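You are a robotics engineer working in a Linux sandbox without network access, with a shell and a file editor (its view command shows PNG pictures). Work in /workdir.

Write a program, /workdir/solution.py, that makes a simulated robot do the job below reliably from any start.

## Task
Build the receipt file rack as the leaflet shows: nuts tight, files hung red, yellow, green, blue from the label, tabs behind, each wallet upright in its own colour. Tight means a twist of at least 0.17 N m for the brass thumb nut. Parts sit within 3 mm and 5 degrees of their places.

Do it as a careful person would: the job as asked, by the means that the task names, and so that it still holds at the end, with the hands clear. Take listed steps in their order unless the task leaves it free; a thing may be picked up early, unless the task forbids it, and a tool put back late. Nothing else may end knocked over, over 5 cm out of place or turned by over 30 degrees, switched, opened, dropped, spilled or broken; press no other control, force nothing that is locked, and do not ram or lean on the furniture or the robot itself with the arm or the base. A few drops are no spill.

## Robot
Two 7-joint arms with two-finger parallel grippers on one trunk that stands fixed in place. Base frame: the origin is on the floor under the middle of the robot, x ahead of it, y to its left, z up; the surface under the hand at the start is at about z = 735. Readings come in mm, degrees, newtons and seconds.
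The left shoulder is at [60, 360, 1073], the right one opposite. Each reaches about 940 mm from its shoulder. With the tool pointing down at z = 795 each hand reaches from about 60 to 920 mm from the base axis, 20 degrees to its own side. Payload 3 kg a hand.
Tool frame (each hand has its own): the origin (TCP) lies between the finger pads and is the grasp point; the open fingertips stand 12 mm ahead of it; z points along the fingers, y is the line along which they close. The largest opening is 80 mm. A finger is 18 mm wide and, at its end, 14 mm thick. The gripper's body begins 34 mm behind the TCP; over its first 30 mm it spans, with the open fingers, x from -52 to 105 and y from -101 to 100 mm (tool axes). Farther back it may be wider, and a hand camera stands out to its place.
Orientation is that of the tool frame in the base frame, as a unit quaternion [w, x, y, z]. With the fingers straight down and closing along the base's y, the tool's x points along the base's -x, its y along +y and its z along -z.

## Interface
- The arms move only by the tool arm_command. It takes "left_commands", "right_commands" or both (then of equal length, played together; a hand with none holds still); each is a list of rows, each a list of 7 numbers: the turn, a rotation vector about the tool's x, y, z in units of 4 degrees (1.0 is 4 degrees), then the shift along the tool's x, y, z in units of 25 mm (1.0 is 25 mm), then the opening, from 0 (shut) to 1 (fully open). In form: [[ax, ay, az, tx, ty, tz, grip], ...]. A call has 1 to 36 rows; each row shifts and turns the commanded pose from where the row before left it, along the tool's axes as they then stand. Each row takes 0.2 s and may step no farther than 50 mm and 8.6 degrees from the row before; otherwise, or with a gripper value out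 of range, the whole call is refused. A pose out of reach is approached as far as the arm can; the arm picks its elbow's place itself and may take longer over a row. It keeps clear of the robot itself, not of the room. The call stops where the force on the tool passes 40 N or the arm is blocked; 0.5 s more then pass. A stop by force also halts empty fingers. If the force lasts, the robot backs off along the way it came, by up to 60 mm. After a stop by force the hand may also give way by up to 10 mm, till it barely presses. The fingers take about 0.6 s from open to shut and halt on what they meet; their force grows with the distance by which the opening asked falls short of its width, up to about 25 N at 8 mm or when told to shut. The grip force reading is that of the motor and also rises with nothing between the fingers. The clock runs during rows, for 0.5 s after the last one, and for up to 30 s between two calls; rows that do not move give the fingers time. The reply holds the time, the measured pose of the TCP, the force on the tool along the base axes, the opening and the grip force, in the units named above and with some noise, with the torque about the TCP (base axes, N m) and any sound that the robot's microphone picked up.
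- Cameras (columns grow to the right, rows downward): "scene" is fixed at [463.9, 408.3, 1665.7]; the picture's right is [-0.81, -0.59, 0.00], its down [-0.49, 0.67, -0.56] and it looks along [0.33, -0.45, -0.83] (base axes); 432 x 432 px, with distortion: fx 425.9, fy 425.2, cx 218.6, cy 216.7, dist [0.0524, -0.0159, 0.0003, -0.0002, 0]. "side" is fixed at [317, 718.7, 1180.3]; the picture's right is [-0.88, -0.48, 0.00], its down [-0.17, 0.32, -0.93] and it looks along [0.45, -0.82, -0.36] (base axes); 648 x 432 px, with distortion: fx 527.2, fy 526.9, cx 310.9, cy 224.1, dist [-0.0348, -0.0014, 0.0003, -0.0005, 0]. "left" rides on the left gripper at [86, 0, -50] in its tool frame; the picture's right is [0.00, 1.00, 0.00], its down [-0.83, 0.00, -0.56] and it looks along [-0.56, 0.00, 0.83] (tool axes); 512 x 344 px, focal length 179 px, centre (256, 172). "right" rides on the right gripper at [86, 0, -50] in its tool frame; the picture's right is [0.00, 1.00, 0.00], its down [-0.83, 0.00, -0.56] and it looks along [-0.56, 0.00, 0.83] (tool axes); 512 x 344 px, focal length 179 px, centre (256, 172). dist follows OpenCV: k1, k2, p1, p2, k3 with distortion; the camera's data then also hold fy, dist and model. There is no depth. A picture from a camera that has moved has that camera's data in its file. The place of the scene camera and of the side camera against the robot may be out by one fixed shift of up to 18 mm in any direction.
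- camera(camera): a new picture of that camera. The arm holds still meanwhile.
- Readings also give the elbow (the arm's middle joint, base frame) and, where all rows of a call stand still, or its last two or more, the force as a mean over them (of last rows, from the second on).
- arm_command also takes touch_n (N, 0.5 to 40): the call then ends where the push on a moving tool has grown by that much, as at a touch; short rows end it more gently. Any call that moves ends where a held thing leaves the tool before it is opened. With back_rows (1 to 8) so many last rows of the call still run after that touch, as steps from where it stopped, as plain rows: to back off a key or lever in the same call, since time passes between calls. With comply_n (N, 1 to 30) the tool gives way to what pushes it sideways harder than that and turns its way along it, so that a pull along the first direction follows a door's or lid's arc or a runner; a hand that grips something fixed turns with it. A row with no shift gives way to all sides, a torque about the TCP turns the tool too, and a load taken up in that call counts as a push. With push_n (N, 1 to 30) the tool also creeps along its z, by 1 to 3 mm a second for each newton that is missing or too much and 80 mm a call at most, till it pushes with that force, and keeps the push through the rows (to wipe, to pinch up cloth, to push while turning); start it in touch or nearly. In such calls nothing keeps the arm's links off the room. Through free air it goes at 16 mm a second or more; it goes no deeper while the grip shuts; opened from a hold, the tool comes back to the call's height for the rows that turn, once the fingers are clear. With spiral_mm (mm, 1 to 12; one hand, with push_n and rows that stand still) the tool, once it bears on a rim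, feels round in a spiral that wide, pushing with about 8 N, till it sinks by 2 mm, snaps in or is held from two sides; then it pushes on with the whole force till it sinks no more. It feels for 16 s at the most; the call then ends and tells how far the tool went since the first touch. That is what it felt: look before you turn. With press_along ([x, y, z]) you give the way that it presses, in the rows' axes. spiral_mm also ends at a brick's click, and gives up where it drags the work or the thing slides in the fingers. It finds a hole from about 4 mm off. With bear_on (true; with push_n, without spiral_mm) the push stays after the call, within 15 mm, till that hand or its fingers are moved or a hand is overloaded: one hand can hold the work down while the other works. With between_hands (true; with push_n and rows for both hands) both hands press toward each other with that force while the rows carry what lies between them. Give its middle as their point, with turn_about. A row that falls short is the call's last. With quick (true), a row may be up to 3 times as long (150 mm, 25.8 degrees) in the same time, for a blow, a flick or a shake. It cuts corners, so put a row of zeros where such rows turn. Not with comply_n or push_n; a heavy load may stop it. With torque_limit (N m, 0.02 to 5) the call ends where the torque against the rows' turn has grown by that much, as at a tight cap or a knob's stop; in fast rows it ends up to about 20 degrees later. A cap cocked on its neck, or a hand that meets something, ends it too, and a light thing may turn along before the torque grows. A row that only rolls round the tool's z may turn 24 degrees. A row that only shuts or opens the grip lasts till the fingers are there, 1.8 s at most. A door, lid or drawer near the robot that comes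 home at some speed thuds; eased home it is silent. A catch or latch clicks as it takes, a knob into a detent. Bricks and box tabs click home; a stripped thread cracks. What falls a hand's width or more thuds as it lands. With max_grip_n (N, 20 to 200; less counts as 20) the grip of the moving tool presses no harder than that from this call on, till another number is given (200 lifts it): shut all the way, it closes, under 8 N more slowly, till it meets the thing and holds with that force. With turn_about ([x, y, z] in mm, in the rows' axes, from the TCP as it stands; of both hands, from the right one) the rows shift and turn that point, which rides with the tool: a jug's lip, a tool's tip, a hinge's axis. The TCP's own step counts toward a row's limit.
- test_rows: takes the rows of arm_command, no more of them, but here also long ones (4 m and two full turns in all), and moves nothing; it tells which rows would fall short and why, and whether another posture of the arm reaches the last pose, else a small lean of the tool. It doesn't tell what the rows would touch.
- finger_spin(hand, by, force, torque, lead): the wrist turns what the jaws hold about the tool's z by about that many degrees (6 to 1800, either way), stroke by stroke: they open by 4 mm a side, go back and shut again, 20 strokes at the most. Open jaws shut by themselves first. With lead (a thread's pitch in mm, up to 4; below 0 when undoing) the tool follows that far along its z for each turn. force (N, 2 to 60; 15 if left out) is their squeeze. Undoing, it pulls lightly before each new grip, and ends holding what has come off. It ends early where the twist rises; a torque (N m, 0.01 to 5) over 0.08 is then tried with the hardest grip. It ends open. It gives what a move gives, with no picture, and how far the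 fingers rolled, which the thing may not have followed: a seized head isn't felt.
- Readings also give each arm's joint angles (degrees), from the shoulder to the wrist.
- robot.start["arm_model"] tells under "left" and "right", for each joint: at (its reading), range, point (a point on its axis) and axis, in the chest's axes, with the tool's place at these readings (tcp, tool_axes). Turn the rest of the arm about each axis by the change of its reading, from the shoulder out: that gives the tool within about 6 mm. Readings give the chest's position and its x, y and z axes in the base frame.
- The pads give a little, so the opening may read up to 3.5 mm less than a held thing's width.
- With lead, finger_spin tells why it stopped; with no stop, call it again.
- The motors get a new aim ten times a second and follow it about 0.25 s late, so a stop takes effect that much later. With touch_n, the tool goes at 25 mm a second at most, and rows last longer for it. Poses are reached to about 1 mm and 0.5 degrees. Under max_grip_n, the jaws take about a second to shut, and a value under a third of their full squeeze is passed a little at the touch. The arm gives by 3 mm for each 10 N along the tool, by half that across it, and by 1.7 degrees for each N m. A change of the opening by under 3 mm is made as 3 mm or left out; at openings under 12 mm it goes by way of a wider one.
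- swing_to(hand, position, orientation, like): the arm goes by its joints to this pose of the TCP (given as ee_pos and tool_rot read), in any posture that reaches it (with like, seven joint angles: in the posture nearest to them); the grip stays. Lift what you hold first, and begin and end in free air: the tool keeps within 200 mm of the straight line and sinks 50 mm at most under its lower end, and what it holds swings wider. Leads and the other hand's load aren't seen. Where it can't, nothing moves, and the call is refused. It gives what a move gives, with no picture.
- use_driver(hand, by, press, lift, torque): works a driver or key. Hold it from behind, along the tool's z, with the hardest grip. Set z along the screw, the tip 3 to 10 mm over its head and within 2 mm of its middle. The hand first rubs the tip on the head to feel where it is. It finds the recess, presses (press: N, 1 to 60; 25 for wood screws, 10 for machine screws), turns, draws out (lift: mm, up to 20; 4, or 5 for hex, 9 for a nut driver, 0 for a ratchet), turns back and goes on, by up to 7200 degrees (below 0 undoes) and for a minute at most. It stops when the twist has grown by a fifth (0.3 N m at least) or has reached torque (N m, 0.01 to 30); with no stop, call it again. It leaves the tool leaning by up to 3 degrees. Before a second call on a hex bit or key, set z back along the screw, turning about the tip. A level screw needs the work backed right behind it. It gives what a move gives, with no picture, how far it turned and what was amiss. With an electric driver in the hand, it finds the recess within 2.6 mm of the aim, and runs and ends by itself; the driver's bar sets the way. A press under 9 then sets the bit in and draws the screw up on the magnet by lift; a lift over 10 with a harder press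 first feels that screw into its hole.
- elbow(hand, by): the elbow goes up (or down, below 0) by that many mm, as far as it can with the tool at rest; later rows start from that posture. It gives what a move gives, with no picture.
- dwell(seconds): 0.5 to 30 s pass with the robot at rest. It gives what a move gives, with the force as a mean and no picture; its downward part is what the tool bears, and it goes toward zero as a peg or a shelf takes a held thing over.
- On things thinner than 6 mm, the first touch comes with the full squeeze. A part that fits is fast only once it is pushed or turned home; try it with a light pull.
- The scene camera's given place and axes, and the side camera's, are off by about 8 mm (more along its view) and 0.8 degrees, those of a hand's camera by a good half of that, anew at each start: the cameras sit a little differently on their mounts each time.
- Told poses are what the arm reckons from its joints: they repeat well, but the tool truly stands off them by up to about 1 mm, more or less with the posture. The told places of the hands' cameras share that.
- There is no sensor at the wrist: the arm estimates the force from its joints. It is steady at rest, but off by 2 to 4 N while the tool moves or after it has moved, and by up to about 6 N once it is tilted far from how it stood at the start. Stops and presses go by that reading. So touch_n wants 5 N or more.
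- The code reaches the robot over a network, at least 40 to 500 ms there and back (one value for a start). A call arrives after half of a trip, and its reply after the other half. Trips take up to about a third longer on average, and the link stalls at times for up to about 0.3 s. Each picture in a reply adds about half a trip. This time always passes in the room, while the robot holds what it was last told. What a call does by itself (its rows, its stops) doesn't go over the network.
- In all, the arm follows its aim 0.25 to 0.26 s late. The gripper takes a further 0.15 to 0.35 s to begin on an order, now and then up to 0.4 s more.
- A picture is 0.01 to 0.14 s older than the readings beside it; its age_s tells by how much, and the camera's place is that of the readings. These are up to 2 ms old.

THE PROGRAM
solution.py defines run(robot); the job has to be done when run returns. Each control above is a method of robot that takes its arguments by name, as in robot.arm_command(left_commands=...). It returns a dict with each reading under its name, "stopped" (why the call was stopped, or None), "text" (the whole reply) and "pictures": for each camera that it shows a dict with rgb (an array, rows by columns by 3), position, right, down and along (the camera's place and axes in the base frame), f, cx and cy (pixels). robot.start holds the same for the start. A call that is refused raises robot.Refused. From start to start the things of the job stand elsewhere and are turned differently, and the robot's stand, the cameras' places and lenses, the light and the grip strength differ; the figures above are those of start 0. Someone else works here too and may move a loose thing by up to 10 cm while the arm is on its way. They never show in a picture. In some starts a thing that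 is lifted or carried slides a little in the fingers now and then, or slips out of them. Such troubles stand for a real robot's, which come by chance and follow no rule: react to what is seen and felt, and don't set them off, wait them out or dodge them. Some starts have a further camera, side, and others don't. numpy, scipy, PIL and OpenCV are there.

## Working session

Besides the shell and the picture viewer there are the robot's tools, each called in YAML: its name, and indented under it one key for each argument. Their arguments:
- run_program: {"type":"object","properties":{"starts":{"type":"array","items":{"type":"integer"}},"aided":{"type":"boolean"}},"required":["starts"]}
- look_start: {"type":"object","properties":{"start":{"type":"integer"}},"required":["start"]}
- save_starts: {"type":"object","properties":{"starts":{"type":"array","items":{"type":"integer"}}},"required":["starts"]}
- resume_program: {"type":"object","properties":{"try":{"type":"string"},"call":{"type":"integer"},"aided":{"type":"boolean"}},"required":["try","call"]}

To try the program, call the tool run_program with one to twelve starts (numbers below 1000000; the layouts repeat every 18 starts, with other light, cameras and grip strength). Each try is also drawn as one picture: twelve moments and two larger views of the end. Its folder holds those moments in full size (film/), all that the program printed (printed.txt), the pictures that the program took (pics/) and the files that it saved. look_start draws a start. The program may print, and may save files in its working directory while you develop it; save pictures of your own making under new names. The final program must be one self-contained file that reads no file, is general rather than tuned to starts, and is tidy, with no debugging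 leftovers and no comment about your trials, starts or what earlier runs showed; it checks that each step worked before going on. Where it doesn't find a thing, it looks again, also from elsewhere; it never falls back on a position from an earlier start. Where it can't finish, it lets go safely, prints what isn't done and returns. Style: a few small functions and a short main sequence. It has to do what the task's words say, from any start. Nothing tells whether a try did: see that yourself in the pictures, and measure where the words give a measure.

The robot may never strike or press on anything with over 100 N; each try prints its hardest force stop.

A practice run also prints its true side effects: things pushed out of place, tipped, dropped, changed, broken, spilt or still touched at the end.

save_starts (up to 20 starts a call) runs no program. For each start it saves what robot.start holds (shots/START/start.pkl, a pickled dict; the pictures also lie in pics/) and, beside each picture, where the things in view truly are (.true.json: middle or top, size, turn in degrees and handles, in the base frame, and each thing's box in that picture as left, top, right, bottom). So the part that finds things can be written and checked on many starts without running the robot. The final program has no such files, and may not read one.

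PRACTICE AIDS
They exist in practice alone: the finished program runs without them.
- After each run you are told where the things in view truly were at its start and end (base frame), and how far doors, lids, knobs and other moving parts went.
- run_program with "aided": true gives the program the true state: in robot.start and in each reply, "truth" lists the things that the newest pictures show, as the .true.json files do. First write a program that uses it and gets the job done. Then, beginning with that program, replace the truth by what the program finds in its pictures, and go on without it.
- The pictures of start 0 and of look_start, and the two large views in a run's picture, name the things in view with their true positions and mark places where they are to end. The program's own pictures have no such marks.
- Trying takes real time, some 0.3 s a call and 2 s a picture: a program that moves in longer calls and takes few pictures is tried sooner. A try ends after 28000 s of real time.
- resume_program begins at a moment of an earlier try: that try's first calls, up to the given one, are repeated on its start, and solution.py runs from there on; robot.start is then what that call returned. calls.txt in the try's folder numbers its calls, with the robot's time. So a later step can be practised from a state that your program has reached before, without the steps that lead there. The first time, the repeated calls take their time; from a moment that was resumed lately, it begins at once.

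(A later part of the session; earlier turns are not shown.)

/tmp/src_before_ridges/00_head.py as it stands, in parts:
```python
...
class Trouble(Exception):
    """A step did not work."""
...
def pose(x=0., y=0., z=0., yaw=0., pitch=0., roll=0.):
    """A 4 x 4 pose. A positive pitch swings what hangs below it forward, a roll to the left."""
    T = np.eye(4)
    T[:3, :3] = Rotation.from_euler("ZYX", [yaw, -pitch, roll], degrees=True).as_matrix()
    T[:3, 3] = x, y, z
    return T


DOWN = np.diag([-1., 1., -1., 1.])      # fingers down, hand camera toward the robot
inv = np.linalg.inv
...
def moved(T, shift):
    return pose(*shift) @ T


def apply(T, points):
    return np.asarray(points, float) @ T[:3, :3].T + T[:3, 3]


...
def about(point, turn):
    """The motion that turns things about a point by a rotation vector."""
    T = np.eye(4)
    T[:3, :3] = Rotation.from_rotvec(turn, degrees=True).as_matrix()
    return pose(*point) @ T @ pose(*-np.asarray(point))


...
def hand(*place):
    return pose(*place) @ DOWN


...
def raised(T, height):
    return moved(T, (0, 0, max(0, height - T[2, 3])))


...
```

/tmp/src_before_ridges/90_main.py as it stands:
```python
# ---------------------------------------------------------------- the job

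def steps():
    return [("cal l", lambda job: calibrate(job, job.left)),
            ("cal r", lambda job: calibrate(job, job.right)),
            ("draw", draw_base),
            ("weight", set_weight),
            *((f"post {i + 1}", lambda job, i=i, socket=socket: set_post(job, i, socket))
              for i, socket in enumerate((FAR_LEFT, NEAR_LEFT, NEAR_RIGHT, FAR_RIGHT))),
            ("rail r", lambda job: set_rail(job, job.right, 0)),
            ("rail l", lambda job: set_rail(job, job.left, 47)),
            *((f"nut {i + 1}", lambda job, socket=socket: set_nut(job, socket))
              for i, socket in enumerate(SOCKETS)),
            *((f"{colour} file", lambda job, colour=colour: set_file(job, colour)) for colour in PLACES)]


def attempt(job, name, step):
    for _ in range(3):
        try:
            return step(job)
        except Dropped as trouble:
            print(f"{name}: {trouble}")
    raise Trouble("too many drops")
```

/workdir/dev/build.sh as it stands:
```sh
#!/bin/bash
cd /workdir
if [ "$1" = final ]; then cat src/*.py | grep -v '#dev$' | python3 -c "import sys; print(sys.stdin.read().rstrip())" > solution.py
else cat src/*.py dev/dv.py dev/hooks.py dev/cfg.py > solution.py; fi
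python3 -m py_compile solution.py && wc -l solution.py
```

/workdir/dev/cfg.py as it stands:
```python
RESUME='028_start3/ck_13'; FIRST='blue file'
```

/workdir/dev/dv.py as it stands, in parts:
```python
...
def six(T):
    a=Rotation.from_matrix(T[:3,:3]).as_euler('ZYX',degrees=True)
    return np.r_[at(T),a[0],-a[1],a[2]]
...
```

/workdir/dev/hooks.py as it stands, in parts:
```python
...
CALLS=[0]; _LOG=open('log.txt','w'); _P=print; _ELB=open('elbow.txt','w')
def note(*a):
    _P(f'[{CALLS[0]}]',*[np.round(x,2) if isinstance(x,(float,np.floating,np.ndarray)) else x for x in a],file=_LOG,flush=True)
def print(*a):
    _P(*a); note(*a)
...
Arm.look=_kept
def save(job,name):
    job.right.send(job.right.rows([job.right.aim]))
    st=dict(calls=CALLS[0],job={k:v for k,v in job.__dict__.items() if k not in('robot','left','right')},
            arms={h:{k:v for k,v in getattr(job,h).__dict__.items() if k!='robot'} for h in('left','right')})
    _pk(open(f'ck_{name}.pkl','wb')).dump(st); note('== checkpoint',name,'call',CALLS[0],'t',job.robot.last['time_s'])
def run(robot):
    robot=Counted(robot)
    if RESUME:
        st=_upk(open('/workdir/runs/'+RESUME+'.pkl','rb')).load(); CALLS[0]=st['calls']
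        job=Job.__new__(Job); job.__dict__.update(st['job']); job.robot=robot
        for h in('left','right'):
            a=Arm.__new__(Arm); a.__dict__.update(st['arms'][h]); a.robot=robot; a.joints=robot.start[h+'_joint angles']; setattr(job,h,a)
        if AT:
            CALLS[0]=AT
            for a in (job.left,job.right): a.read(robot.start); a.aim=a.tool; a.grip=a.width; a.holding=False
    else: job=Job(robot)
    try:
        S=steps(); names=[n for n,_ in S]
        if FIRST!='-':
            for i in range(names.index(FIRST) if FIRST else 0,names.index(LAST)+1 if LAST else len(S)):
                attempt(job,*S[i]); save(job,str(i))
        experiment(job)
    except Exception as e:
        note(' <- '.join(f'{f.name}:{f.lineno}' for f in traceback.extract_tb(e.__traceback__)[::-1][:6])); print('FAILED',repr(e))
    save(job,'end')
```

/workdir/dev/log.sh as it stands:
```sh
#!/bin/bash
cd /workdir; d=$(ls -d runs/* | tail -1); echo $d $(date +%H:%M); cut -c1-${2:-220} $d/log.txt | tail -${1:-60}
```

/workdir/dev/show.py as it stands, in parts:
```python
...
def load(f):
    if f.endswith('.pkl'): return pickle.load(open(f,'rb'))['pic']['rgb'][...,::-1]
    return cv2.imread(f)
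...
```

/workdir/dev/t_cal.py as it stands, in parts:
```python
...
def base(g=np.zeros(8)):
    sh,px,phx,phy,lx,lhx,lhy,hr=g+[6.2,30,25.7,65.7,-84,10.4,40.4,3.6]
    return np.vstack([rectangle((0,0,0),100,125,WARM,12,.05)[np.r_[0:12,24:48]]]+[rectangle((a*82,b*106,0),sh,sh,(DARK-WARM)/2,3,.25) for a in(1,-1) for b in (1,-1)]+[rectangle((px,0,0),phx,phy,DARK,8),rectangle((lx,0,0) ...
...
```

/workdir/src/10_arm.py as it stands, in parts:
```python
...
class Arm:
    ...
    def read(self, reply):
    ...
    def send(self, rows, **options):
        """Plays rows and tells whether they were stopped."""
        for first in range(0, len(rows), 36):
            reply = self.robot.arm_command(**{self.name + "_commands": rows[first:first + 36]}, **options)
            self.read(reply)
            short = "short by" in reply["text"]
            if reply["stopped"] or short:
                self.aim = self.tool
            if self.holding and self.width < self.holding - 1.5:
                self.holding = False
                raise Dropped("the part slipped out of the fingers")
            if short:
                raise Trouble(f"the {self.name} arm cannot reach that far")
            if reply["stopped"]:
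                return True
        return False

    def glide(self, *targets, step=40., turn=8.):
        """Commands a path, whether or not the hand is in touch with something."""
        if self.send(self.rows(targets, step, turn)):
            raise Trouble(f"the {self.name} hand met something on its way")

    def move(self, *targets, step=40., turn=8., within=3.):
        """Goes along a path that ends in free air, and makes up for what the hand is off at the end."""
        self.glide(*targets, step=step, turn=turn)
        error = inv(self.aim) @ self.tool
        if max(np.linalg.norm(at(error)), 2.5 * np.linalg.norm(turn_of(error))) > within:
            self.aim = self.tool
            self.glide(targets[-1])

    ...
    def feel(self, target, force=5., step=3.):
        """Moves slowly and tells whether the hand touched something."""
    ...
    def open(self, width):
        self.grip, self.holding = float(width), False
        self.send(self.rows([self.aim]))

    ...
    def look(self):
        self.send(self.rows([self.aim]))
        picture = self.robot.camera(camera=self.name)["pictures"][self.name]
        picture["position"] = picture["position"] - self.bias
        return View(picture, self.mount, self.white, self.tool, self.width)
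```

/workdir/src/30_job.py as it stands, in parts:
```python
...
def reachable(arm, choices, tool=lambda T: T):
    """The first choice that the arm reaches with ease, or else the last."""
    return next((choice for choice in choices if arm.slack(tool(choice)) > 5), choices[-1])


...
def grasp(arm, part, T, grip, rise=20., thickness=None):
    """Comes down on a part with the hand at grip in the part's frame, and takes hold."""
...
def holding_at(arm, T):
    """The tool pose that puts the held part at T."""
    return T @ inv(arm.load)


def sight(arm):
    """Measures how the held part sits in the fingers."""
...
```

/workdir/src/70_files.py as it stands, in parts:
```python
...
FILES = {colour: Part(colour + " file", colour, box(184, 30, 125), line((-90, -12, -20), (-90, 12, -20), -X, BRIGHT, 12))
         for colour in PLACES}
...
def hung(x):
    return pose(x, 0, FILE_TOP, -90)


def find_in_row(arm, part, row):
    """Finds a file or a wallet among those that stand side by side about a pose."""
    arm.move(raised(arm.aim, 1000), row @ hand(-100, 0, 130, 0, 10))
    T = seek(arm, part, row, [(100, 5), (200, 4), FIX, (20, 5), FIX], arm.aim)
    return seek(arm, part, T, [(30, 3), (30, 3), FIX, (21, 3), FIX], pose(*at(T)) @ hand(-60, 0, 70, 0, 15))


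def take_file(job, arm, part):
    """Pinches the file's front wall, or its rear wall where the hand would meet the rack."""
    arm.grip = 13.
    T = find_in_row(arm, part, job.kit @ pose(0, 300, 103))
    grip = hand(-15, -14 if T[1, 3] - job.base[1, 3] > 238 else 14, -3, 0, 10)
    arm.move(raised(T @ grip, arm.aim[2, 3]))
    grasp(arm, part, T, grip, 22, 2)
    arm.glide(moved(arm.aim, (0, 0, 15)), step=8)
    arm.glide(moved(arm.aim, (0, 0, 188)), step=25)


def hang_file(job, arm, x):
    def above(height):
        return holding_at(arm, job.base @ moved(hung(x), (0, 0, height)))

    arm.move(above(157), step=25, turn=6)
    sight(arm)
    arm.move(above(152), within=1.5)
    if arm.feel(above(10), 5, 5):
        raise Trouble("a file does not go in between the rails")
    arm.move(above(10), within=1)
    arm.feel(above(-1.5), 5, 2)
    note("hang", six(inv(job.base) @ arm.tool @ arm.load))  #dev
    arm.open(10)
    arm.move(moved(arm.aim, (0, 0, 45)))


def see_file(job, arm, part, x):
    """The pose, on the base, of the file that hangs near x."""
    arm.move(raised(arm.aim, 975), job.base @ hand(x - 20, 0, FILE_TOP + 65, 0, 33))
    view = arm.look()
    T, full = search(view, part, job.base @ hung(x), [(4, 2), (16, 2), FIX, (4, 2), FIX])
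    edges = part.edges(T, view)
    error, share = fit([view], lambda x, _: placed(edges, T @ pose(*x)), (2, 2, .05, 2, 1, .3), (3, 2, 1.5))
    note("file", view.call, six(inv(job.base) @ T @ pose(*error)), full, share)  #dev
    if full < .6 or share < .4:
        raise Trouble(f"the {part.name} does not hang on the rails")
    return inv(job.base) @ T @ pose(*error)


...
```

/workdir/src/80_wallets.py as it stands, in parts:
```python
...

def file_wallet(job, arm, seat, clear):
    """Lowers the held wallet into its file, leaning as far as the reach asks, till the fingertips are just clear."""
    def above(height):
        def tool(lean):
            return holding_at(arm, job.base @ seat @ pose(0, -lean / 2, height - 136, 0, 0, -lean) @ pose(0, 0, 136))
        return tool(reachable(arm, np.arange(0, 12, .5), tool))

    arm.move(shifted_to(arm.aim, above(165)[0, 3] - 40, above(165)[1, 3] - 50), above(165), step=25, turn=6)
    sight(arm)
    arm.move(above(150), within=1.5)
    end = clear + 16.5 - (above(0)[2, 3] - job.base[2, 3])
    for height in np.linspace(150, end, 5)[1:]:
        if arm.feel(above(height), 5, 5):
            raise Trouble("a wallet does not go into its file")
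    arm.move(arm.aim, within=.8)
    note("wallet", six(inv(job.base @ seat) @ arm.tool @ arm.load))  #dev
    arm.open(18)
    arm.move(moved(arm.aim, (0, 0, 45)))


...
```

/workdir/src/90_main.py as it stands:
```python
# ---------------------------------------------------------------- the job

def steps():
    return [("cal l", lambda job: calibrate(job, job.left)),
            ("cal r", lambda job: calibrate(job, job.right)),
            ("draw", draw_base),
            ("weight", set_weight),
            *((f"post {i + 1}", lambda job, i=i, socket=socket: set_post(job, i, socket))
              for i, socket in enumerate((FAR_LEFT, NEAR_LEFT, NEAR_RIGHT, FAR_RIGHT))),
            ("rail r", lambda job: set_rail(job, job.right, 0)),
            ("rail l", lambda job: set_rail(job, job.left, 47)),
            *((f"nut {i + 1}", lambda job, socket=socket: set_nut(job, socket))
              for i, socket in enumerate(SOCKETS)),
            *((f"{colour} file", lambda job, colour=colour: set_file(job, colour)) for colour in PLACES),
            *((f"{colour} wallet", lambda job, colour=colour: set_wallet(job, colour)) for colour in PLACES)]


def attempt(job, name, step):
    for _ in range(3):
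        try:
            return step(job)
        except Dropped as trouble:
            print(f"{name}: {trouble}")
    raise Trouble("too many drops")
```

```bash
cd /workdir && python3 - <<'EOF'
p='src/70_files.py'; s=open(p).read()
a=s.index('def take_file('); b=s.index('def see_file(')
s=s[:a]+'''def take_file(job, arm, part):
    """Pinches the file's rear wall; the foremost file, which has no room behind it, by its front wall."""
    arm.grip = 13.
    T = find_in_row(arm, part, job.kit @ pose(0, 300, 103))
    grip = hand(-15, -14 if part is FILES["red"] else 14, -3, 0, 10)
    arm.move(raised(T @ grip, arm.aim[2, 3]))
    grasp(arm, part, T, grip, 38, 2)
    arm.glide(moved(arm.aim, (0, 0, 15)), step=8)
    arm.glide(moved(arm.aim, (0, 0, 188)), step=25)


def over(job, arm, seat, height):
    """The tool pose that holds a part above its seat; its top leans toward the robot if the reach asks for that."""
    T = job.base @ moved(seat, (0, 0, height))
    foot = apply(T, arm.part.shape[1].mean(0))
    return reachable(arm, [holding_at(arm, about(foot, -lean * Y) @ T) for lean in np.arange(0, 12, .5)])


def hang_file(job, arm, seat):
    arm.move(over(job, arm, seat, 157), step=25, turn=6)
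    sight(arm)
    arm.move(over(job, arm, seat, 152), within=1.5)
    if arm.feel(over(job, arm, seat, 80), 5, 5) or arm.feel(over(job, arm, seat, 10), 5, 5):
        raise Trouble("a file does not go in between the rails")
    arm.move(arm.aim, within=1)
    arm.feel(over(job, arm, seat, -4), 5, 2)
    note("hang", six(inv(job.base) @ arm.tool @ arm.load))  #dev
    arm.open(10)
    arm.move(moved(arm.aim, (0, 0, 45)))


'''+s[b:]
s=s.replace("hang_file(job, arm, x)\n","hang_file(job, arm, hung(x))\n")
open(p,'w').write(s)
p='src/80_wallets.py'; s=open(p).read()
a=s.index('def file_wallet('); b=s.index('    arm.move(arm.aim, within=.8)')
s=s[:a]+'''def file_wallet(job, arm, seat, clear):
    """Lowers the held wallet into its file, till the fingertips are just above a height."""
    start = over(job, arm, seat, 165)
    arm.move(moved(start, (-40, -50, 0)), start, step=25, turn=6)
    sight(arm)
    arm.move(over(job, arm, seat, 150), within=1.5)
    end = max(0, job.base[2, 3] + clear + 16.5 - over(job, arm, seat, 0)[2, 3])
    for height in np.linspace(150, end, 5)[1:]:
        if arm.feel(over(job, arm, seat, height), 5, 5):
            raise Trouble("a wallet does not go into its file")
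'''+s[b:]
open(p,'w').write(s)
p='src/90_main.py'; s=open(p).read()
s=s.replace('''            print(f"{name}: {trouble}")
''','''            print(f"{name}: {trouble}")
            report(job)  #dev
''')
open(p,'w').write(s)
p='dev/hooks.py'; s=open(p).read()
s=s.replace("def save(job,name):",'''def report(job):
    try:
        for a in (job.left,job.right):
            a.holding=False; v=a.look(); note('REPORT view',a.name,v.call,six(a.tool@DOWN).round(0))
        r=job.robot.camera(camera='scene'); cv2.imwrite(f'scene{CALLS[0]}.png',r['pictures']['scene']['rgb'][...,::-1])
        pickle.dump(r.get('truth'),open(f'truth{CALLS[0]}.pkl','wb'))
    except Exception as e: note('report failed',repr(e))
def save(job,name):''')
s=s.replace("print('FAILED',repr(e))","print('FAILED',repr(e)); report(job)")
open(p,'w').write(s)
EOF
dev/build.sh dev; python3 - <<'EOF'
import pickle
t=pickle.load(open('/workdir/runs/032_start3/v695.pkl','rb'))['truth']; print(type(t), t[0] if isinstance(t,list) else list(t))
EOF
```

```text
1219 solution.py
<class 'list'> {'name': 'granite weight', 'centre': [802.0, 13.0, 765.0], 'size': [130.0, 50.0, 30.0], 'yaw': -90.0, 'tilt': 0, 'foot_top_z': [750.0, 780.0]}
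```

resume_program:
  try: "028_start3"
  call: 526
  aided: true

```text
start 3: the program ran to its end; ended at 1169 s after 24 calls; force stops 0; side effects: none; picture: runs/034_start3/film.png
truly, at the start (base frame, mm): granite weight middle [672.0, -371.0, 759.0], turned -108.0 degrees; square post middle [720.0, -168.0, 826.0], turned -90.0 degrees; square post middle [775.0, -168.0, 826.0], turned -90.0 degrees; square post middle [830.0, -168.0, 826.0], turned -90.0 degrees; square post middle [885.0, -168.0, 826.0], turned -90.0 degrees; file rail middle [610.0, 14.0, 755.0], turned -90.0 degrees; file rail middle [657.0, 14.0, 755.0], turned -90.0 degrees; red receipt file middle [795.0, 287.0, 817.0], turned 0.0 degrees; red paper wallet middle [810.0, -283.0, 812.0], turned 0.0 degrees; yellow receipt file middle [795.0, 419.0, 817.0], turned 0.0 degrees; yellow paper wallet middle [810.0, -387.0, 812.0], turned 0.0 degrees; green receipt file middle [795.0, 221.0, 817.0], turned 0.0 degrees; green paper wallet middle [810.0, -231.0, 812.0], turned 0.0 degrees; blue receipt file middle [795.0, 353.0, 817.0], turned 0.0 degrees; blue paper wallet middle [810.0, -335.0, 812.0], turned 0.0 degrees; brass thumb nut middle [630.0, 379.0, 751.0], turned -90.0 degrees
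truly, at the end (base frame, mm): granite weight middle [802.0, 13.0, 765.0], turned -90.0 degrees; square post middle [855.0, 119.0, 832.0], turned -93.0 degrees; square post middle [690.0, 119.0, 832.0], turned -93.0 degrees; square post middle [690.0, -93.0, 832.0], turned -93.0 degrees; square post middle [854.0, -93.0, 832.0], turned -92.0 degrees; file rail middle [772.0, -93.0, 905.0], turned -179.0 degrees; file rail middle [772.0, 119.0, 905.0], turned 0.0 degrees; red receipt file middle [795.0, 287.0, 817.0], turned 0.0 degrees; red paper wallet middle [810.0, -283.0, 812.0], turned 0.0 degrees; yellow receipt file middle [795.0, 419.0, 817.0], turned 0.0 degrees; yellow paper wallet middle [810.0, -387.0, 812.0], turned 0.0 degrees; green receipt file middle [795.0, 221.0, 817.0], turned 0.0 degrees; green paper wallet middle [810.0, -231.0, 812.0], turned 0.0 degrees; blue receipt file middle [793.0, 351.0, 817.0], turned -1.0 degrees; blue paper wallet middle [810.0, -335.0, 812.0], turned 0.0 degrees; brass thumb nut middle [854.0, -93.0, 915.0], turned -56.0 degrees
FAILED Trouble('the left hand met something on its way')
```

```bash
cd /workdir && dev/log.sh 200 170 | grep -v "touch_n=.*w [0-9.]* $" | grep -v "locate\|base "
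```

```text
runs/034_start3 23:13
[544]   l 8  at [781.4  366.3  987.77] err [ -0.1   -0.32 -81.25] [-0.3  0.  -0.2] f [ 2.3  0.1 -1.6] t [-0.09  0.19 -0.02] w 0.0 row 5 (left hand): the held thing left t
[544] glide:156 <- take_file:982 <- set_file:1033 <- <lambda>:1098 <- attempt:1105 <- run:1214
[544] FAILED Trouble('the left hand met something on its way')
[546] REPORT view left 546 [781. 366. 988.  -1.  10.  -0.]
[548] REPORT view right 548 [ 481. -351. 1040.    0.   -0.    1.]
[550] == checkpoint end call 550 t 1169.2
```

```bash
cd /workdir && python3 - <<'EOF'
p='src/10_arm.py'; s=open(p).read()
s=s.replace("if self.holding and self.width < self.holding - 1.5:","if self.holding and self.width < max(self.holding - 1.5, self.holding / 2):")
open(p,'w').write(s)
EOF
dev/build.sh dev; grep -h "held thing" runs/*/printed.txt runs/*/log.txt | cut -c1-250 | head -3
```

```text
1219 solution.py
[201]   r 8  at [593.25  12.64 910.29] err [  2.76  -0.6  -55.71] [0.2 0.  0. ] f [-0.2  1.8 -0.2] w 0.0 row 7 (right hand): the held thing left the tool; the comman
[202]   r 7  at [609.95  13.34 862.89] err [  -0.72    0.27 -100.11] [-0.1  0.1 -0.1] f [-0.7  1.1  0.5] w 0.0 row 4 (right hand): the held thing left the tool; the comman
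[544]   l 8  at [781.4  366.3  987.77] err [ -0.1   -0.32 -81.25] [-0.3  0.  -0.2] f [ 2.3  0.1 -1.6] t [-0.09  0.19 -0.02] w 0.0 row 5 (left hand): the held thing left the tool; the command
```

resume_program:
  try: "028_start3"
  call: 526
  aided: true

```text
start 3: the program ran to its end; ended at 1560 s after 282 calls; force stops 0; side effects: none; picture: runs/035_start3/film.png
truly, at the start (base frame, mm): granite weight middle [672.0, -371.0, 759.0], turned -108.0 degrees; square post middle [720.0, -168.0, 826.0], turned -90.0 degrees; square post middle [775.0, -168.0, 826.0], turned -90.0 degrees; square post middle [830.0, -168.0, 826.0], turned -90.0 degrees; square post middle [885.0, -168.0, 826.0], turned -90.0 degrees; file rail middle [610.0, 14.0, 755.0], turned -90.0 degrees; file rail middle [657.0, 14.0, 755.0], turned -90.0 degrees; red receipt file middle [795.0, 287.0, 817.0], turned 0.0 degrees; red paper wallet middle [810.0, -283.0, 812.0], turned 0.0 degrees; yellow receipt file middle [795.0, 419.0, 817.0], turned 0.0 degrees; yellow paper wallet middle [810.0, -387.0, 812.0], turned 0.0 degrees; green receipt file middle [795.0, 221.0, 817.0], turned 0.0 degrees; green paper wallet middle [810.0, -231.0, 812.0], turned 0.0 degrees; blue receipt file middle [795.0, 353.0, 817.0], turned 0.0 degrees; blue paper wallet middle [810.0, -335.0, 812.0], turned 0.0 degrees; brass thumb nut middle [630.0, 379.0, 751.0], turned -90.0 degrees
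truly, at the end (base frame, mm): granite weight middle [802.0, 13.0, 765.0], turned -90.0 degrees; square post middle [855.0, 119.0, 832.0], turned -93.0 degrees; square post middle [690.0, 119.0, 832.0], turned -93.0 degrees; square post middle [690.0, -93.0, 832.0], turned -93.0 degrees; square post middle [854.0, -93.0, 832.0], turned -92.0 degrees; file rail middle [772.0, -93.0, 905.0], turned -179.0 degrees; file rail middle [772.0, 119.0, 905.0], turned 0.0 degrees; red receipt file middle [721.0, 13.0, 863.0], turned -90.0 degrees; red paper wallet middle [721.0, 12.0, 862.0], turned 90.0 degrees; yellow receipt file middle [756.0, 14.0, 863.0], turned -90.0 degrees; yellow paper wallet middle [757.0, 13.0, 862.0], turned 90.0 degrees; green receipt file middle [790.0, 14.0, 863.0], turned -90.0 degrees; green paper wallet middle [790.0, 12.0, 862.0], turned 90.0 degrees; blue receipt file middle [823.0, 14.0, 863.0], turned -90.0 degrees; blue paper wallet middle [824.0, 12.0, 862.0], turned 90.0 degrees; brass thumb nut middle [854.0, -93.0, 915.0], turned -56.0 degrees
red file: the part slipped out of the fingers
```

```bash
cd /workdir && dev/log.sh 200 170 | grep -v "touch_n=.*w [0-9.]* $" | grep -v "locate\|base "
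```

```text
runs/035_start3 23:20
[547] sight blue file 547 [-0.26 -1.11 -2.67  0.09 -0.03 -0.28] 0.79
[552] hang [-44.71  -0.59 146.55 -90.06   0.19   0.06]
[557] file 557 [-42.82   0.81 148.99 -90.25   0.13   0.28] 0.95 0.74
[563] file 563 [ 51.18   0.9  148.99 -89.97   0.11   0.14] 0.95 0.73
[564] == checkpoint 14 call 564 t 1202.2
[584] sight green file 584 [-0.87 -1.43 -0.64  0.14  0.19 -0.48] 0.84
[590] hang [-44.13  -0.26 146.59 -90.1    0.25   0.04]
[595] file 595 [-41.68   0.74 149.   -90.24  -0.04   0.2 ] 0.94 0.68
[601] file 601 [ 17.6    0.95 149.01 -89.75   0.09   0.19] 0.95 0.58
[602] == checkpoint 15 call 602 t 1259.3
[622] sight yellow file 622 [-0.38 -1.7  -3.49  0.03  0.01 -0.61] 0.86
[628] hang [-44.89  -0.28 146.03 -89.94   0.31   0.14]
[633] file 633 [-42.03   1.2  149.   -90.17   0.17   0.08] 0.94 0.74
[639] file 639 [-16.41   1.31 149.01 -90.13   0.35   0.3 ] 0.95 0.74
[640] == checkpoint 16 call 640 t 1317.0
[657]   l 8  at [780.2  272.7  952.57] err [  -1.21   -0.15 -116.49] [0.1 0.1 0.2] f [ 0.6 -0.1 -1. ] t [ 0.    0.   -0.05] w 0.0 row 4 (left hand): the held thing left t
[657] red file: the part slipped out of the fingers
[659] REPORT view left 659 [780. 273. 953.   0.  10.  -0.]
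[661] REPORT view right 661 [ 480. -351. 1040.    0.   -0.    1.]
[681] sight red file 681 [-1.17  1.11 -0.08  0.1  -0.3  -0.28] 0.72
[686]   l 8 touch_n=5 at [706.9   26.4  912.37] err [-0.04 -0.24  4.52] [ 0.1  0.  -0.1] f [-0.4  0.3  0.4] t [ 0.07 -0.02  0.03] w 1.4 row 7 (left hand): TOUCH; the comm
[686] hang [-51.03  -0.31 149.48 -90.12  -0.16  -0.01]
[691] file 691 [-51.41  -0.91 149.   -89.97  -0.25   0.32] 0.95 0.58
[692] == checkpoint 17 call 692 t 1386.8
[711] sight blue wallet 711 [ 1.18 -0.68 -0.49  0.08 -0.54  0.4 ] 0.86
[719] wallet [ 0.32  0.06 23.73  0.22  0.03  0.07]
[724] == checkpoint 18 call 724 t 1433.7
[740] sight green wallet 740 [ 0.73 -0.62 -1.04  0.09 -0.21  0.16] 0.84
[746] wallet [-0.18 -0.28  0.8  -0.06  0.02  0.26]
[751] == checkpoint 19 call 751 t 1474.4
[767] sight yellow wallet 767 [-0.35 -0.39 -6.72  0.06 -4.8   0.01] 0.84
[773] wallet [-0.38 -0.18  0.16  0.16 -0.11 -0.14]
[778] == checkpoint 20 call 778 t 1516.7
[795] sight red wallet 795 [-0.02 -0.13 -1.16  0.02 -1.03  0.04] 0.86
[802] wallet [ 0.65 -0.21  1.63 -0.05  0.05  0.11]
[807] == checkpoint 21 call 807 t 1559.0
[808] == checkpoint end call 808 t 1559.9
```

```bash
cd /workdir && echo "" > dev/cfg.py && dev/build.sh dev && cat > dev/sum.sh <<'EOF'
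#!/bin/bash
# summary of all runs of a batch: dev/sum.sh 036
cd /workdir
for d in runs/$1*; do echo "### $d  $(grep -c checkpoint $d/log.txt) ck; $(grep checkpoint $d/log.txt | tail -1 | sed 's/.*call/call/')"; grep -v "locate\|^\[[0-9]*\] base \|checkpoint\|sight\|REPORT\|touch_n=.*w [0-9.]* $\|TOUCH\|push_n\|\] nut \|twist\|post \|\] file \|hang\|\] wallet\|rail rest\|calibrate\|weight high\|TEXT" $d/log.txt | cut -c1-${2:-200} | tail -${3:-8}; grep "^\[[0-9]*\] [a-z]* [0-9lr]: " $d/log.txt; done
EOF
chmod +x dev/sum.sh
```

```text
1219 solution.py
```

run_program:
  starts: [0,8,4,1,5,2]
  aided: true

```text
start 0: the program ran to its end; ended at 374 s after 244 calls; force stops 0; side effects: fr base is still touched; picture: runs/036_start0/film.png
truly, at the start (base frame, mm): granite weight middle [614.0, -413.0, 759.0], turned -114.0 degrees; square post middle [720.0, -268.0, 826.0], turned -90.0 degrees; square post middle [775.0, -268.0, 826.0], turned -90.0 degrees; square post middle [830.0, -268.0, 826.0], turned -90.0 degrees; square post middle [885.0, -268.0, 826.0], turned -90.0 degrees; file rail middle [610.0, -86.0, 755.0], turned -90.0 degrees; file rail middle [657.0, -86.0, 755.0], turned -90.0 degrees; red receipt file middle [795.0, 187.0, 817.0], turned 0.0 degrees; red paper wallet middle [810.0, -383.0, 812.0], turned 0.0 degrees; yellow receipt file middle [795.0, 319.0, 817.0], turned 0.0 degrees; yellow paper wallet middle [810.0, -487.0, 812.0], turned 0.0 degrees; green receipt file middle [795.0, 121.0, 817.0], turned 0.0 degrees; green paper wallet middle [810.0, -331.0, 812.0], turned 0.0 degrees; blue receipt file middle [795.0, 253.0, 817.0], turned 0.0 degrees; blue paper wallet middle [810.0, -435.0, 812.0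], turned 0.0 degrees; brass thumb nut middle [630.0, 279.0, 751.0], turned -90.0 degrees
truly, at the end (base frame, mm): granite weight middle [802.0, -88.0, 765.0], turned -90.0 degrees; square post middle [854.0, 18.0, 832.0], turned -90.0 degrees; square post middle [690.0, 19.0, 832.0], turned -90.0 degrees; square post middle [690.0, -193.0, 832.0], turned -90.0 degrees; square post middle [854.0, -193.0, 832.0], turned -90.0 degrees; file rail middle [772.0, -193.0, 905.0], turned 180.0 degrees; file rail middle [642.0, -87.0, 755.0], turned -89.0 degrees; red receipt file middle [795.0, 187.0, 817.0], turned 0.0 degrees; red paper wallet middle [810.0, -383.0, 812.0], turned 0.0 degrees; yellow receipt file middle [795.0, 319.0, 817.0], turned 0.0 degrees; yellow paper wallet middle [810.0, -487.0, 812.0], turned 0.0 degrees; green receipt file middle [795.0, 121.0, 817.0], turned 0.0 degrees; green paper wallet middle [810.0, -331.0, 812.0], turned 0.0 degrees; blue receipt file middle [795.0, 253.0, 817.0], turned 0.0 degrees; blue paper wallet middle [810.0, -435.0, 812.0], turned 0.0 degrees; brass thumb nut middle [630.0, 279.0, 751.0], turned -90.0 degrees
FAILED Trouble('the fingers came down on the rail')

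start 8: the program ran to its end; ended at 304 s after 225 calls; force stops 1, the hardest at 40 N; side effects: fr base is still touched; picture: runs/036_start8/film.png
truly, at the start (base frame, mm): granite weight middle [623.0, -286.0, 759.0], turned -12.0 degrees; square post middle [720.0, -118.0, 826.0], turned -90.0 degrees; square post middle [775.0, -118.0, 826.0], turned -90.0 degrees; square post middle [830.0, -118.0, 826.0], turned -90.0 degrees; square post middle [885.0, -118.0, 826.0], turned -90.0 degrees; file rail middle [610.0, 64.0, 755.0], turned -90.0 degrees; file rail middle [657.0, 64.0, 755.0], turned -90.0 degrees; red receipt file middle [795.0, 337.0, 817.0], turned 0.0 degrees; red paper wallet middle [810.0, -233.0, 812.0], turned 0.0 degrees; yellow receipt file middle [795.0, 469.0, 817.0], turned 0.0 degrees; yellow paper wallet middle [810.0, -337.0, 812.0], turned 0.0 degrees; green receipt file middle [795.0, 271.0, 817.0], turned 0.0 degrees; green paper wallet middle [810.0, -181.0, 812.0], turned 0.0 degrees; blue receipt file middle [795.0, 403.0, 817.0], turned 0.0 degrees; blue paper wallet middle [810.0, -285.0, 812.0], turned 0.0 degrees; brass thumb nut middle [630.0, 429.0, 751.0], turned -90.0 degrees
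truly, at the end (base frame, mm): granite weight middle [802.0, 60.0, 765.0], turned 90.0 degrees; square post middle [854.0, 167.0, 832.0], turned -90.0 degrees; square post middle [690.0, 166.0, 832.0], turned -90.0 degrees; square post middle [690.0, -45.0, 832.0], turned -90.0 degrees; square post middle [854.0, -45.0, 832.0], turned -90.0 degrees; file rail middle [773.0, -45.0, 905.0], turned -180.0 degrees; file rail middle [642.0, 64.0, 755.0], turned -88.0 degrees; red receipt file middle [795.0, 337.0, 817.0], turned 0.0 degrees; red paper wallet middle [810.0, -233.0, 812.0], turned 0.0 degrees; yellow receipt file middle [795.0, 469.0, 817.0], turned 0.0 degrees; yellow paper wallet middle [810.0, -337.0, 812.0], turned 0.0 degrees; green receipt file middle [795.0, 271.0, 817.0], turned 0.0 degrees; green paper wallet middle [810.0, -181.0, 812.0], turned 0.0 degrees; blue receipt file middle [795.0, 403.0, 817.0], turned 0.0 degrees; blue paper wallet middle [810.0, -285.0, 812.0], turned 0.0 degrees; brass thumb nut middle [630.0, 429.0, 751.0], turned -90.0 degrees
FAILED Trouble('the fingers came down on the rail')

start 4: the program ran to its end; ended at 309 s after 233 calls; force stops 0; side effects: fr base is still touched; picture: runs/036_start4/film.png
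truly, at the start (base frame, mm): granite weight middle [645.0, -433.0, 759.0], turned -115.0 degrees; square post middle [720.0, -218.0, 826.0], turned -90.0 degrees; square post middle [775.0, -218.0, 826.0], turned -90.0 degrees; square post middle [830.0, -218.0, 826.0], turned -90.0 degrees; square post middle [885.0, -218.0, 826.0], turned -90.0 degrees; file rail middle [610.0, -36.0, 755.0], turned -90.0 degrees; file rail middle [657.0, -36.0, 755.0], turned -90.0 degrees; red receipt file middle [795.0, 237.0, 817.0], turned 0.0 degrees; red paper wallet middle [810.0, -333.0, 812.0], turned 0.0 degrees; yellow receipt file middle [795.0, 369.0, 817.0], turned 0.0 degrees; yellow paper wallet middle [810.0, -437.0, 812.0], turned 0.0 degrees; green receipt file middle [795.0, 171.0, 817.0], turned 0.0 degrees; green paper wallet middle [810.0, -281.0, 812.0], turned 0.0 degrees; blue receipt file middle [795.0, 303.0, 817.0], turned 0.0 degrees; blue paper wallet middle [810.0, -385.0, 812.0], turned 0.0 degrees; brass thumb nut middle [630.0, 329.0, 751.0], turned -90.0 degrees
truly, at the end (base frame, mm): granite weight middle [802.0, -36.0, 765.0], turned -90.0 degrees; square post middle [854.0, 70.0, 832.0], turned -90.0 degrees; square post middle [690.0, 70.0, 832.0], turned -90.0 degrees; square post middle [690.0, -142.0, 832.0], turned -90.0 degrees; square post middle [854.0, -142.0, 832.0], turned -90.0 degrees; file rail middle [773.0, -141.0, 905.0], turned 180.0 degrees; file rail middle [641.0, -35.0, 755.0], turned -90.0 degrees; red receipt file middle [795.0, 237.0, 817.0], turned 0.0 degrees; red paper wallet middle [810.0, -333.0, 812.0], turned 0.0 degrees; yellow receipt file middle [795.0, 369.0, 817.0], turned 0.0 degrees; yellow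 paper wallet middle [810.0, -437.0, 812.0], turned 0.0 degrees; green receipt file middle [795.0, 171.0, 817.0], turned 0.0 degrees; green paper wallet middle [810.0, -281.0, 812.0], turned 0.0 degrees; blue receipt file middle [795.0, 303.0, 817.0], turned 0.0 degrees; blue paper wallet middle [810.0, -385.0, 812.0], turned 0.0 degrees; brass thumb nut middle [630.0, 329.0, 751.0], turned -90.0 degrees
FAILED Trouble('the fingers came down on the rail')

start 1: the program ran to its end; ended at 1857 s after 852 calls; force stops 0; side effects: none; picture: runs/036_start1/film.png
truly, at the start (base frame, mm): granite weight middle [612.0, -281.0, 759.0], turned 171.0 degrees; square post middle [720.0, -168.0, 826.0], turned -90.0 degrees; square post middle [775.0, -168.0, 826.0], turned -90.0 degrees; square post middle [830.0, -168.0, 826.0], turned -90.0 degrees; square post middle [885.0, -168.0, 826.0], turned -90.0 degrees; file rail middle [610.0, 14.0, 755.0], turned -90.0 degrees; file rail middle [657.0, 14.0, 755.0], turned -90.0 degrees; red receipt file middle [795.0, 287.0, 817.0], turned 0.0 degrees; red paper wallet middle [810.0, -283.0, 812.0], turned 0.0 degrees; yellow receipt file middle [795.0, 419.0, 817.0], turned 0.0 degrees; yellow paper wallet middle [810.0, -387.0, 812.0], turned 0.0 degrees; green receipt file middle [795.0, 221.0, 817.0], turned 0.0 degrees; green paper wallet middle [810.0, -231.0, 812.0], turned 0.0 degrees; blue receipt file middle [795.0, 353.0, 817.0], turned 0.0 degrees; blue paper wallet middle [810.0, -335.0, 812.0], turned 0.0 degrees; brass thumb nut middle [630.0, 379.0, 751.0], turned -90.0 degrees
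truly, at the end (base frame, mm): granite weight middle [801.0, 12.0, 765.0], turned -90.0 degrees; square post middle [854.0, 118.0, 832.0], turned -92.0 degrees; square post middle [690.0, 118.0, 832.0], turned -93.0 degrees; square post middle [689.0, -94.0, 832.0], turned -93.0 degrees; square post middle [854.0, -94.0, 832.0], turned -93.0 degrees; file rail middle [772.0, -94.0, 905.0], turned -179.0 degrees; file rail middle [773.0, 118.0, 905.0], turned 1.0 degrees; red receipt file middle [721.0, 13.0, 863.0], turned -90.0 degrees; red paper wallet middle [722.0, 11.0, 862.0], turned 90.0 degrees; yellow receipt file middle [755.0, 12.0, 863.0], turned -90.0 degrees; yellow paper wallet middle [754.0, 10.0, 862.0], turned 90.0 degrees; green receipt file middle [788.0, 14.0, 863.0], turned -90.0 degrees; green paper wallet middle [788.0, 14.0, 862.0], turned 90.0 degrees; blue receipt file middle [822.0, 13.0, 863.0], turned -90.0 degrees; blue paper wallet middle [823.0, 13.0, 862.0], turned 90.0 degrees; brass thumb nut middle [854.0, -94.0, 915.0], turned -48.0 degrees
nut 1: the part slipped out of the fingers
yellow wallet: the part slipped out of the fingers

start 5: the program ran to its end; ended at 131 s after 87 calls; force stops 0; side effects: fr weight is still touched; picture: runs/036_start5/film.png
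truly, at the start (base frame, mm): granite weight middle [626.0, -325.0, 759.0], turned 152.0 degrees; square post middle [720.0, -168.0, 826.0], turned -90.0 degrees; square post middle [775.0, -168.0, 826.0], turned -90.0 degrees; square post middle [830.0, -168.0, 826.0], turned -90.0 degrees; square post middle [885.0, -168.0, 826.0], turned -90.0 degrees; file rail middle [610.0, 14.0, 755.0], turned -90.0 degrees; file rail middle [657.0, 14.0, 755.0], turned -90.0 degrees; red receipt file middle [795.0, 287.0, 817.0], turned 0.0 degrees; red paper wallet middle [810.0, -283.0, 812.0], turned 0.0 degrees; yellow receipt file middle [795.0, 419.0, 817.0], turned 0.0 degrees; yellow paper wallet middle [810.0, -387.0, 812.0], turned 0.0 degrees; green receipt file middle [795.0, 221.0, 817.0], turned 0.0 degrees; green paper wallet middle [810.0, -231.0, 812.0], turned 0.0 degrees; blue receipt file middle [795.0, 353.0, 817.0], turned 0.0 degrees; blue paper wallet middle [810.0, -335.0, 812.0], turned 0.0 degrees; brass thumb nut middle [630.0, 379.0, 751.0], turned -90.0 degrees
truly, at the end (base frame, mm): granite weight middle [801.0, 12.0, 765.0], turned -90.0 degrees; square post middle [720.0, -168.0, 826.0], turned -90.0 degrees; square post middle [775.0, -168.0, 826.0], turned -90.0 degrees; square post middle [830.0, -168.0, 826.0], turned -90.0 degrees; square post middle [885.0, -168.0, 826.0], turned -90.0 degrees; file rail middle [610.0, 14.0, 755.0], turned -90.0 degrees; file rail middle [657.0, 14.0, 755.0], turned -90.0 degrees; red receipt file middle [795.0, 287.0, 817.0], turned 0.0 degrees; red paper wallet middle [810.0, -283.0, 812.0], turned 0.0 degrees; yellow receipt file middle [795.0, 419.0, 817.0], turned 0.0 degrees; yellow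 paper wallet middle [810.0, -387.0, 812.0], turned 0.0 degrees; green receipt file middle [795.0, 221.0, 817.0], turned 0.0 degrees; green paper wallet middle [810.0, -231.0, 812.0], turned 0.0 degrees; blue receipt file middle [795.0, 353.0, 817.0], turned 0.0 degrees; blue paper wallet middle [810.0, -335.0, 812.0], turned 0.0 degrees; brass thumb nut middle [630.0, 379.0, 751.0], turned -90.0 degrees
FAILED Trouble('a part is not where it was seen')

start 2: the program ran to its end; ended at 218 s after 159 calls; force stops 0; side effects: none; picture: runs/036_start2/film.png
truly, at the start (base frame, mm): granite weight middle [663.0, -397.0, 759.0], turned -99.0 degrees; square post middle [720.0, -268.0, 826.0], turned -90.0 degrees; square post middle [775.0, -268.0, 826.0], turned -90.0 degrees; square post middle [830.0, -268.0, 826.0], turned -90.0 degrees; square post middle [885.0, -268.0, 826.0], turned -90.0 degrees; file rail middle [610.0, -86.0, 755.0], turned -90.0 degrees; file rail middle [657.0, -86.0, 755.0], turned -90.0 degrees; red receipt file middle [795.0, 187.0, 817.0], turned 0.0 degrees; red paper wallet middle [810.0, -383.0, 812.0], turned 0.0 degrees; yellow receipt file middle [795.0, 319.0, 817.0], turned 0.0 degrees; yellow paper wallet middle [810.0, -487.0, 812.0], turned 0.0 degrees; green receipt file middle [795.0, 121.0, 817.0], turned 0.0 degrees; green paper wallet middle [810.0, -331.0, 812.0], turned 0.0 degrees; blue receipt file middle [795.0, 253.0, 817.0], turned 0.0 degrees; blue paper wallet middle [810.0, -435.0, 812.0], turned 0.0 degrees; brass thumb nut middle [639.0, 283.0, 751.0], turned -100.0 degrees
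truly, at the end (base frame, mm): granite weight middle [801.0, -89.0, 765.0], turned 90.0 degrees; square post middle [854.0, 17.0, 832.0], turned -90.0 degrees; square post middle [727.0, -46.0, 772.0], turned -65.0 degrees; square post middle [830.0, -268.0, 826.0], turned -90.0 degrees; square post middle [885.0, -268.0, 826.0], turned -90.0 degrees; file rail middle [610.0, -86.0, 755.0], turned -90.0 degrees; file rail middle [657.0, -86.0, 755.0], turned -90.0 degrees; red receipt file middle [795.0, 187.0, 817.0], turned 0.0 degrees; red paper wallet middle [811.0, -383.0, 812.0], turned 0.0 degrees; yellow receipt file middle [795.0, 319.0, 817.0], turned 0.0 degrees; yellow paper wallet middle [810.0, -487.0, 812.0], turned 0.0 degrees; green receipt file middle [795.0, 121.0, 817.0], turned 0.0 degrees; green paper wallet middle [810.0, -331.0, 812.0], turned 0.0 degrees; blue receipt file middle [795.0, 253.0, 817.0], turned 0.0 degrees; blue paper wallet middle [810.0, -435.0, 812.0], turned 0.0 degrees; brass thumb nut middle [639.0, 283.0, 751.0], turned -100.0 degrees
post 2: the part slipped out of the fingers
FAILED Trouble('the grip closed to 0.0 mm on a part of 12.0 mm')
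```

```bash
cd /workdir && dev/sum.sh 036
```

```text
### runs/036_start0  10 ck; call 244 t 374.3
[238] grasp:535 <- take_rail:791 <- set_rail:826 <- <lambda>:1095 <- attempt:1105 <- run:1214
[238] FAILED Trouble('the fingers came down on the rail')
### runs/036_start1  23 ck; call 852 t 1857.1
[243]   l 7  at [646.9  208.2  855.35] err [  -0.56    0.94 -104.64] [ 0.1 -0.1 -0.1] f [ 1.2 -0.9 -1. ] t [0.15 0.15 0.29] w 0.0 row 4 (left hand): the held thing left the tool; the command
[792]   r 8  at [ 745.55 -385.99  905.76] err [  -0.74    0.32 -189.26] [ 0.1  0.2 -0.1] f [-1.3 -1.7  1. ] t [0.16 0.   0.02] w 0.0 row 1 (right hand): the held thing left the tool; the comman
[792] yellow wallet: the part slipped out of the fingers
[243] nut 1: the part slipped out of the fingers
### runs/036_start2  6 ck; call 159 t 217.5
[153] shut:195 <- take_post:738 <- set_post:768 <- <lambda>:1092 <- attempt:1105 <- run:1214
[153] FAILED Trouble('the grip closed to 0.0 mm on a part of 12.0 mm')
[142] post 2: the part slipped out of the fingers
### runs/036_start4  10 ck; call 233 t 309.1
[227] grasp:535 <- take_rail:791 <- set_rail:826 <- <lambda>:1095 <- attempt:1105 <- run:1214
[227] FAILED Trouble('the fingers came down on the rail')
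### runs/036_start5  4 ck; call 87 t 130.7
[81] probe:571 <- set_weight:705 <- attempt:1105 <- run:1214
[81] FAILED Trouble('a part is not where it was seen')
### runs/036_start8  10 ck; call 225 t 303.9
[80]   r 6 touch_n=5.0 at [798.34  63.8  794.41] err [0.18 0.06 4.09] [ 0.1  0.2 -0. ] f [ 0.  -0.6 -1. ] t [ 0.12  0.15 -0.06] w 10.0 row 6 (right hand): the force on the tool passed its limit a
[219] grasp:535 <- take_rail:791 <- set_rail:826 <- <lambda>:1095 <- attempt:1105 <- run:1214
[219] FAILED Trouble('the fingers came down on the rail')
```

```bash
cd /workdir; for s in 0 8 4; do echo "## $s"; grep -B8 "grasp:535" runs/036_start$s/log.txt | cut -c1-190; done; echo "## 5"; grep -B12 "probe:571" runs/036_start5/log.txt | cut -c1-190; echo "## 8"; grep -B3 -A4 "passed its limit" runs/036_start8/log.txt | cut -c1-260
```

```text
## 0
[214] rail rest 0.3
[217] == checkpoint 8 call 217 t 330.9
[223] locate rail 223 [657.47 -85.68 758.   -89.86] 1.0 1.0
[227]   l 7 touch_n=5.0 at [657.2  -85.7  773.22] err [-0.32  0.02  4.56] [-0.2 -0.2 -0.1] f [-1.   0.3  0.4] t [-0.1   0.   -0.24] w 0.0 row 7 (left hand): TOUCH; the commanded pose now lie
[228]   l 4 push_n=6 at [657.5  -85.7  773.02] err [ 0.03 -0.01 -0.2 ] [-0.3 -0.3 -0.2] f [-0.3 -0.4  4.8] t [-0.06  0.   -0.22] w 0.0 
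[229]   l 8 push_n=6 at [641.8  -85.7  773.12] err [ 1.55 -0.01  0.08] [-0.2 -0.4 -0. ] f [ 1.6 -0.1  6. ] t [-0.12  0.14 -0.31] w 0.0 
[235] locate rail 235 [642.24 -86.07 758.   -88.45] 1.0 1.0
[238]   l 5 touch_n=6 at [642.7  -86.4  778.72] err [ 0.51 -0.37 20.7 ] [ 0.  -0.2 -0.1] f [ 0.4 -0.2  0.2] t [-0.02  0.02 -0.11] w 29.9 row 2 (left hand): TOUCH; the commanded pose now lies
[238] grasp:535 <- take_rail:791 <- set_rail:826 <- <lambda>:1095 <- attempt:1105 <- run:1214
## 8
[196] rail rest 0.39
[199] == checkpoint 8 call 199 t 265.1
[205] locate rail 205 [657.75  63.84 758.   -89.99] 1.0 1.0
[209]   l 7 touch_n=5.0 at [657.4   64.   772.71] err [-0.32  0.19  4.  ] [-0.3 -0.1  0. ] f [-1.8  0.9  0.7] t [-0.08 -0.14  0.12] w 0.0 row 7 (left hand): TOUCH; the commanded pose now lie
[210]   l 4 push_n=6 at [657.6   64.   772.71] err [-0.14  0.16 -0.  ] [-0.3 -0.1  0.1] f [-3.2  2.2  6.6] t [-0.02 -0.1   0.13] w 0.0 
[211]   l 8 push_n=6 at [642.4   63.7  772.61] err [ 1.34 -0.13 -0.15] [-0.3 -0.3  0.1] f [0.3 0.4 5.7] t [ 0.13 -0.19 -0.04] w 0.0 
[217] locate rail 217 [643.32  63.73 758.   -87.54] 1.0 1.0
[219]   l 5 touch_n=6 at [643.4   63.3  778.11] err [ 0.05 -0.45 20.1 ] [-0.3  0.2 -0. ] f [-2.2  1.8 -0.2] t [-0.34 -0.13  0.01] w 30.0 row 2 (left hand): TOUCH; the commanded pose now lies
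[219] grasp:535 <- take_rail:791 <- set_rail:826 <- <lambda>:1095 <- attempt:1105 <- run:1214
## 4
[204] rail rest -0.21
[207] == checkpoint 8 call 207 t 271.1
[213] locate rail 213 [658.22 -35.55 758.   -90.21] 1.0 1.0
[217]   l 7 touch_n=5.0 at [659.1  -35.4  773.14] err [0.85 0.1  4.44] [-0.  -0.3  0. ] f [0.9 0.7 1.7] t [-0.13  0.19 -0.12] w 0.0 row 7 (left hand): TOUCH; the commanded pose now lies on t
[218]   l 4 push_n=6 at [659.1  -35.9  772.94] err [ 0.87 -0.36 -0.2 ] [-0.1 -0.3 -0.1] f [-0.7 -0.7  6.1] t [-0.03  0.3  -0.14] w 0.0 
[219]   l 8 push_n=6 at [642.5  -35.4  772.94] err [ 1.5   0.13 -0.02] [-0.1 -0.4 -0.1] f [3.5 0.7 6.3] t [-0.04  0.32 -0.09] w 0.0 
[224] locate rail 224 [641.96 -34.76 758.   -90.15] 1.0 1.0
[227]   l 5 touch_n=6 at [641.4  -34.4  759.84] err [-0.59  0.41  1.8 ] [ 0.2 -0.2  0.2] f [-0.1 -0.1  2. ] t [-0.07  0.15  0.1 ] w 29.8 row 5 (left hand): TOUCH; the commanded pose now lies
[227] grasp:535 <- take_rail:791 <- set_rail:826 <- <lambda>:1095 <- attempt:1105 <- run:1214
## 5
[46]   l 7 touch_n=5.0 at [823.6   13.4  770.79] err [ 0.32 -0.37 -0.2 ] [0.2 0.1 0.1] f [-0.7 -0.2  1.5] t [-0.02  0.08  0.02] w 79.9 
[47]   l 15 touch_n=20 at [783.4   14.5  772.99] err [3.13 0.76 2.01] [ 0.2 -0.2  0.2] f [ 6.1 -2.2  3.7] t [ 0.25 -0.04 -0.1 ] w 79.9 
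[50] base 50 [771.2   13.33 765.99   0.36] 1.0
[51] == checkpoint 2 call 51 t 73.7
[55] base 55 [771.35  13.63 765.99   0.32] 1.0
[59] locate weight 59 [ 625.72 -324.7   774.    -27.48] 0.99 0.72
[63] locate weight 63 [ 625.07 -325.28  774.    -27.64] 1.0 0.96
[65]   r 4 touch_n=6 at [ 618.45 -321.08  771.93] err [ 0.45  0.46 -0.07] [0.  0.1 0.2] f [ 1.  -0.9  1.2] t [ 0.17 -0.06  0.17] w 79.9 
[71] sight weight 71 [-0.68 -0.84  0.45  0.15  0.12  0.3 ] 0.86
[73]   r 4 touch_n=5.0 at [798.55   8.82 795.33] err [ 0.21  0.56 -0.23] [-0.   0.2 -0.1] f [ 2.  -1.4 -5.1] t [-0.04  0.25 -0.05] w 49.8 
[75]   r 10 touch_n=8 at [797.85   4.92 790.63] err [-0.76 -0.85  6.75] [-0.1 -3.6 -0.1] f [ 5.9  0.2 -5. ] t [-0.06  0.23  0.1 ] w 49.8 row 6 (right hand): TOUCH; the commanded pose now lie
[81]   r 7 touch_n=5.0 at [796.25  14.62 793.23] err [-0.1   0.83  2.86] [ 0.  -0.2  0. ] f [-0.8 -1.2  1.3] t [ 0.2  -0.19  0.04] w 0.0 
[81] probe:571 <- set_weight:705 <- attempt:1105 <- run:1214
## 8
[71] sight weight 71 [-0.7  -1.06 -3.8  -0.11 -1.36 -0.39] 0.82
[73]   r 4 touch_n=5.0 at [799.74  57.7  799.81] err [ 0.35 -0.22  0.2 ] [ 0.1 -0.2 -0.2] f [ 0.4  2.6 -5.3] t [-0.14  0.18  0.07] w 50.0 
[75]   r 7 touch_n=8 at [798.04  55.3  790.81] err [ 1.51 -0.41  0.68] [ 0.2 -0.1 -0.3] f [ 5.  -1.  -4.6] t [ 0.2   0.17 -0.01] w 50.0 
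[80]   r 6 touch_n=5.0 at [798.34  63.8  794.41] err [0.18 0.06 4.09] [ 0.1  0.2 -0. ] f [ 0.  -0.6 -1. ] t [ 0.12  0.15 -0.06] w 10.0 row 6 (right hand): the force on the tool passed its limit a
[80] weight high 0.07
[82] == checkpoint 3 call 82 t 119.2
[86] post 86 [-1.19  0.21 -0.12 -0.05] 0.84
[93] sight post 93 [-0.98 -0.62  0.55  0.01  1.06  0.17] 1.0
```

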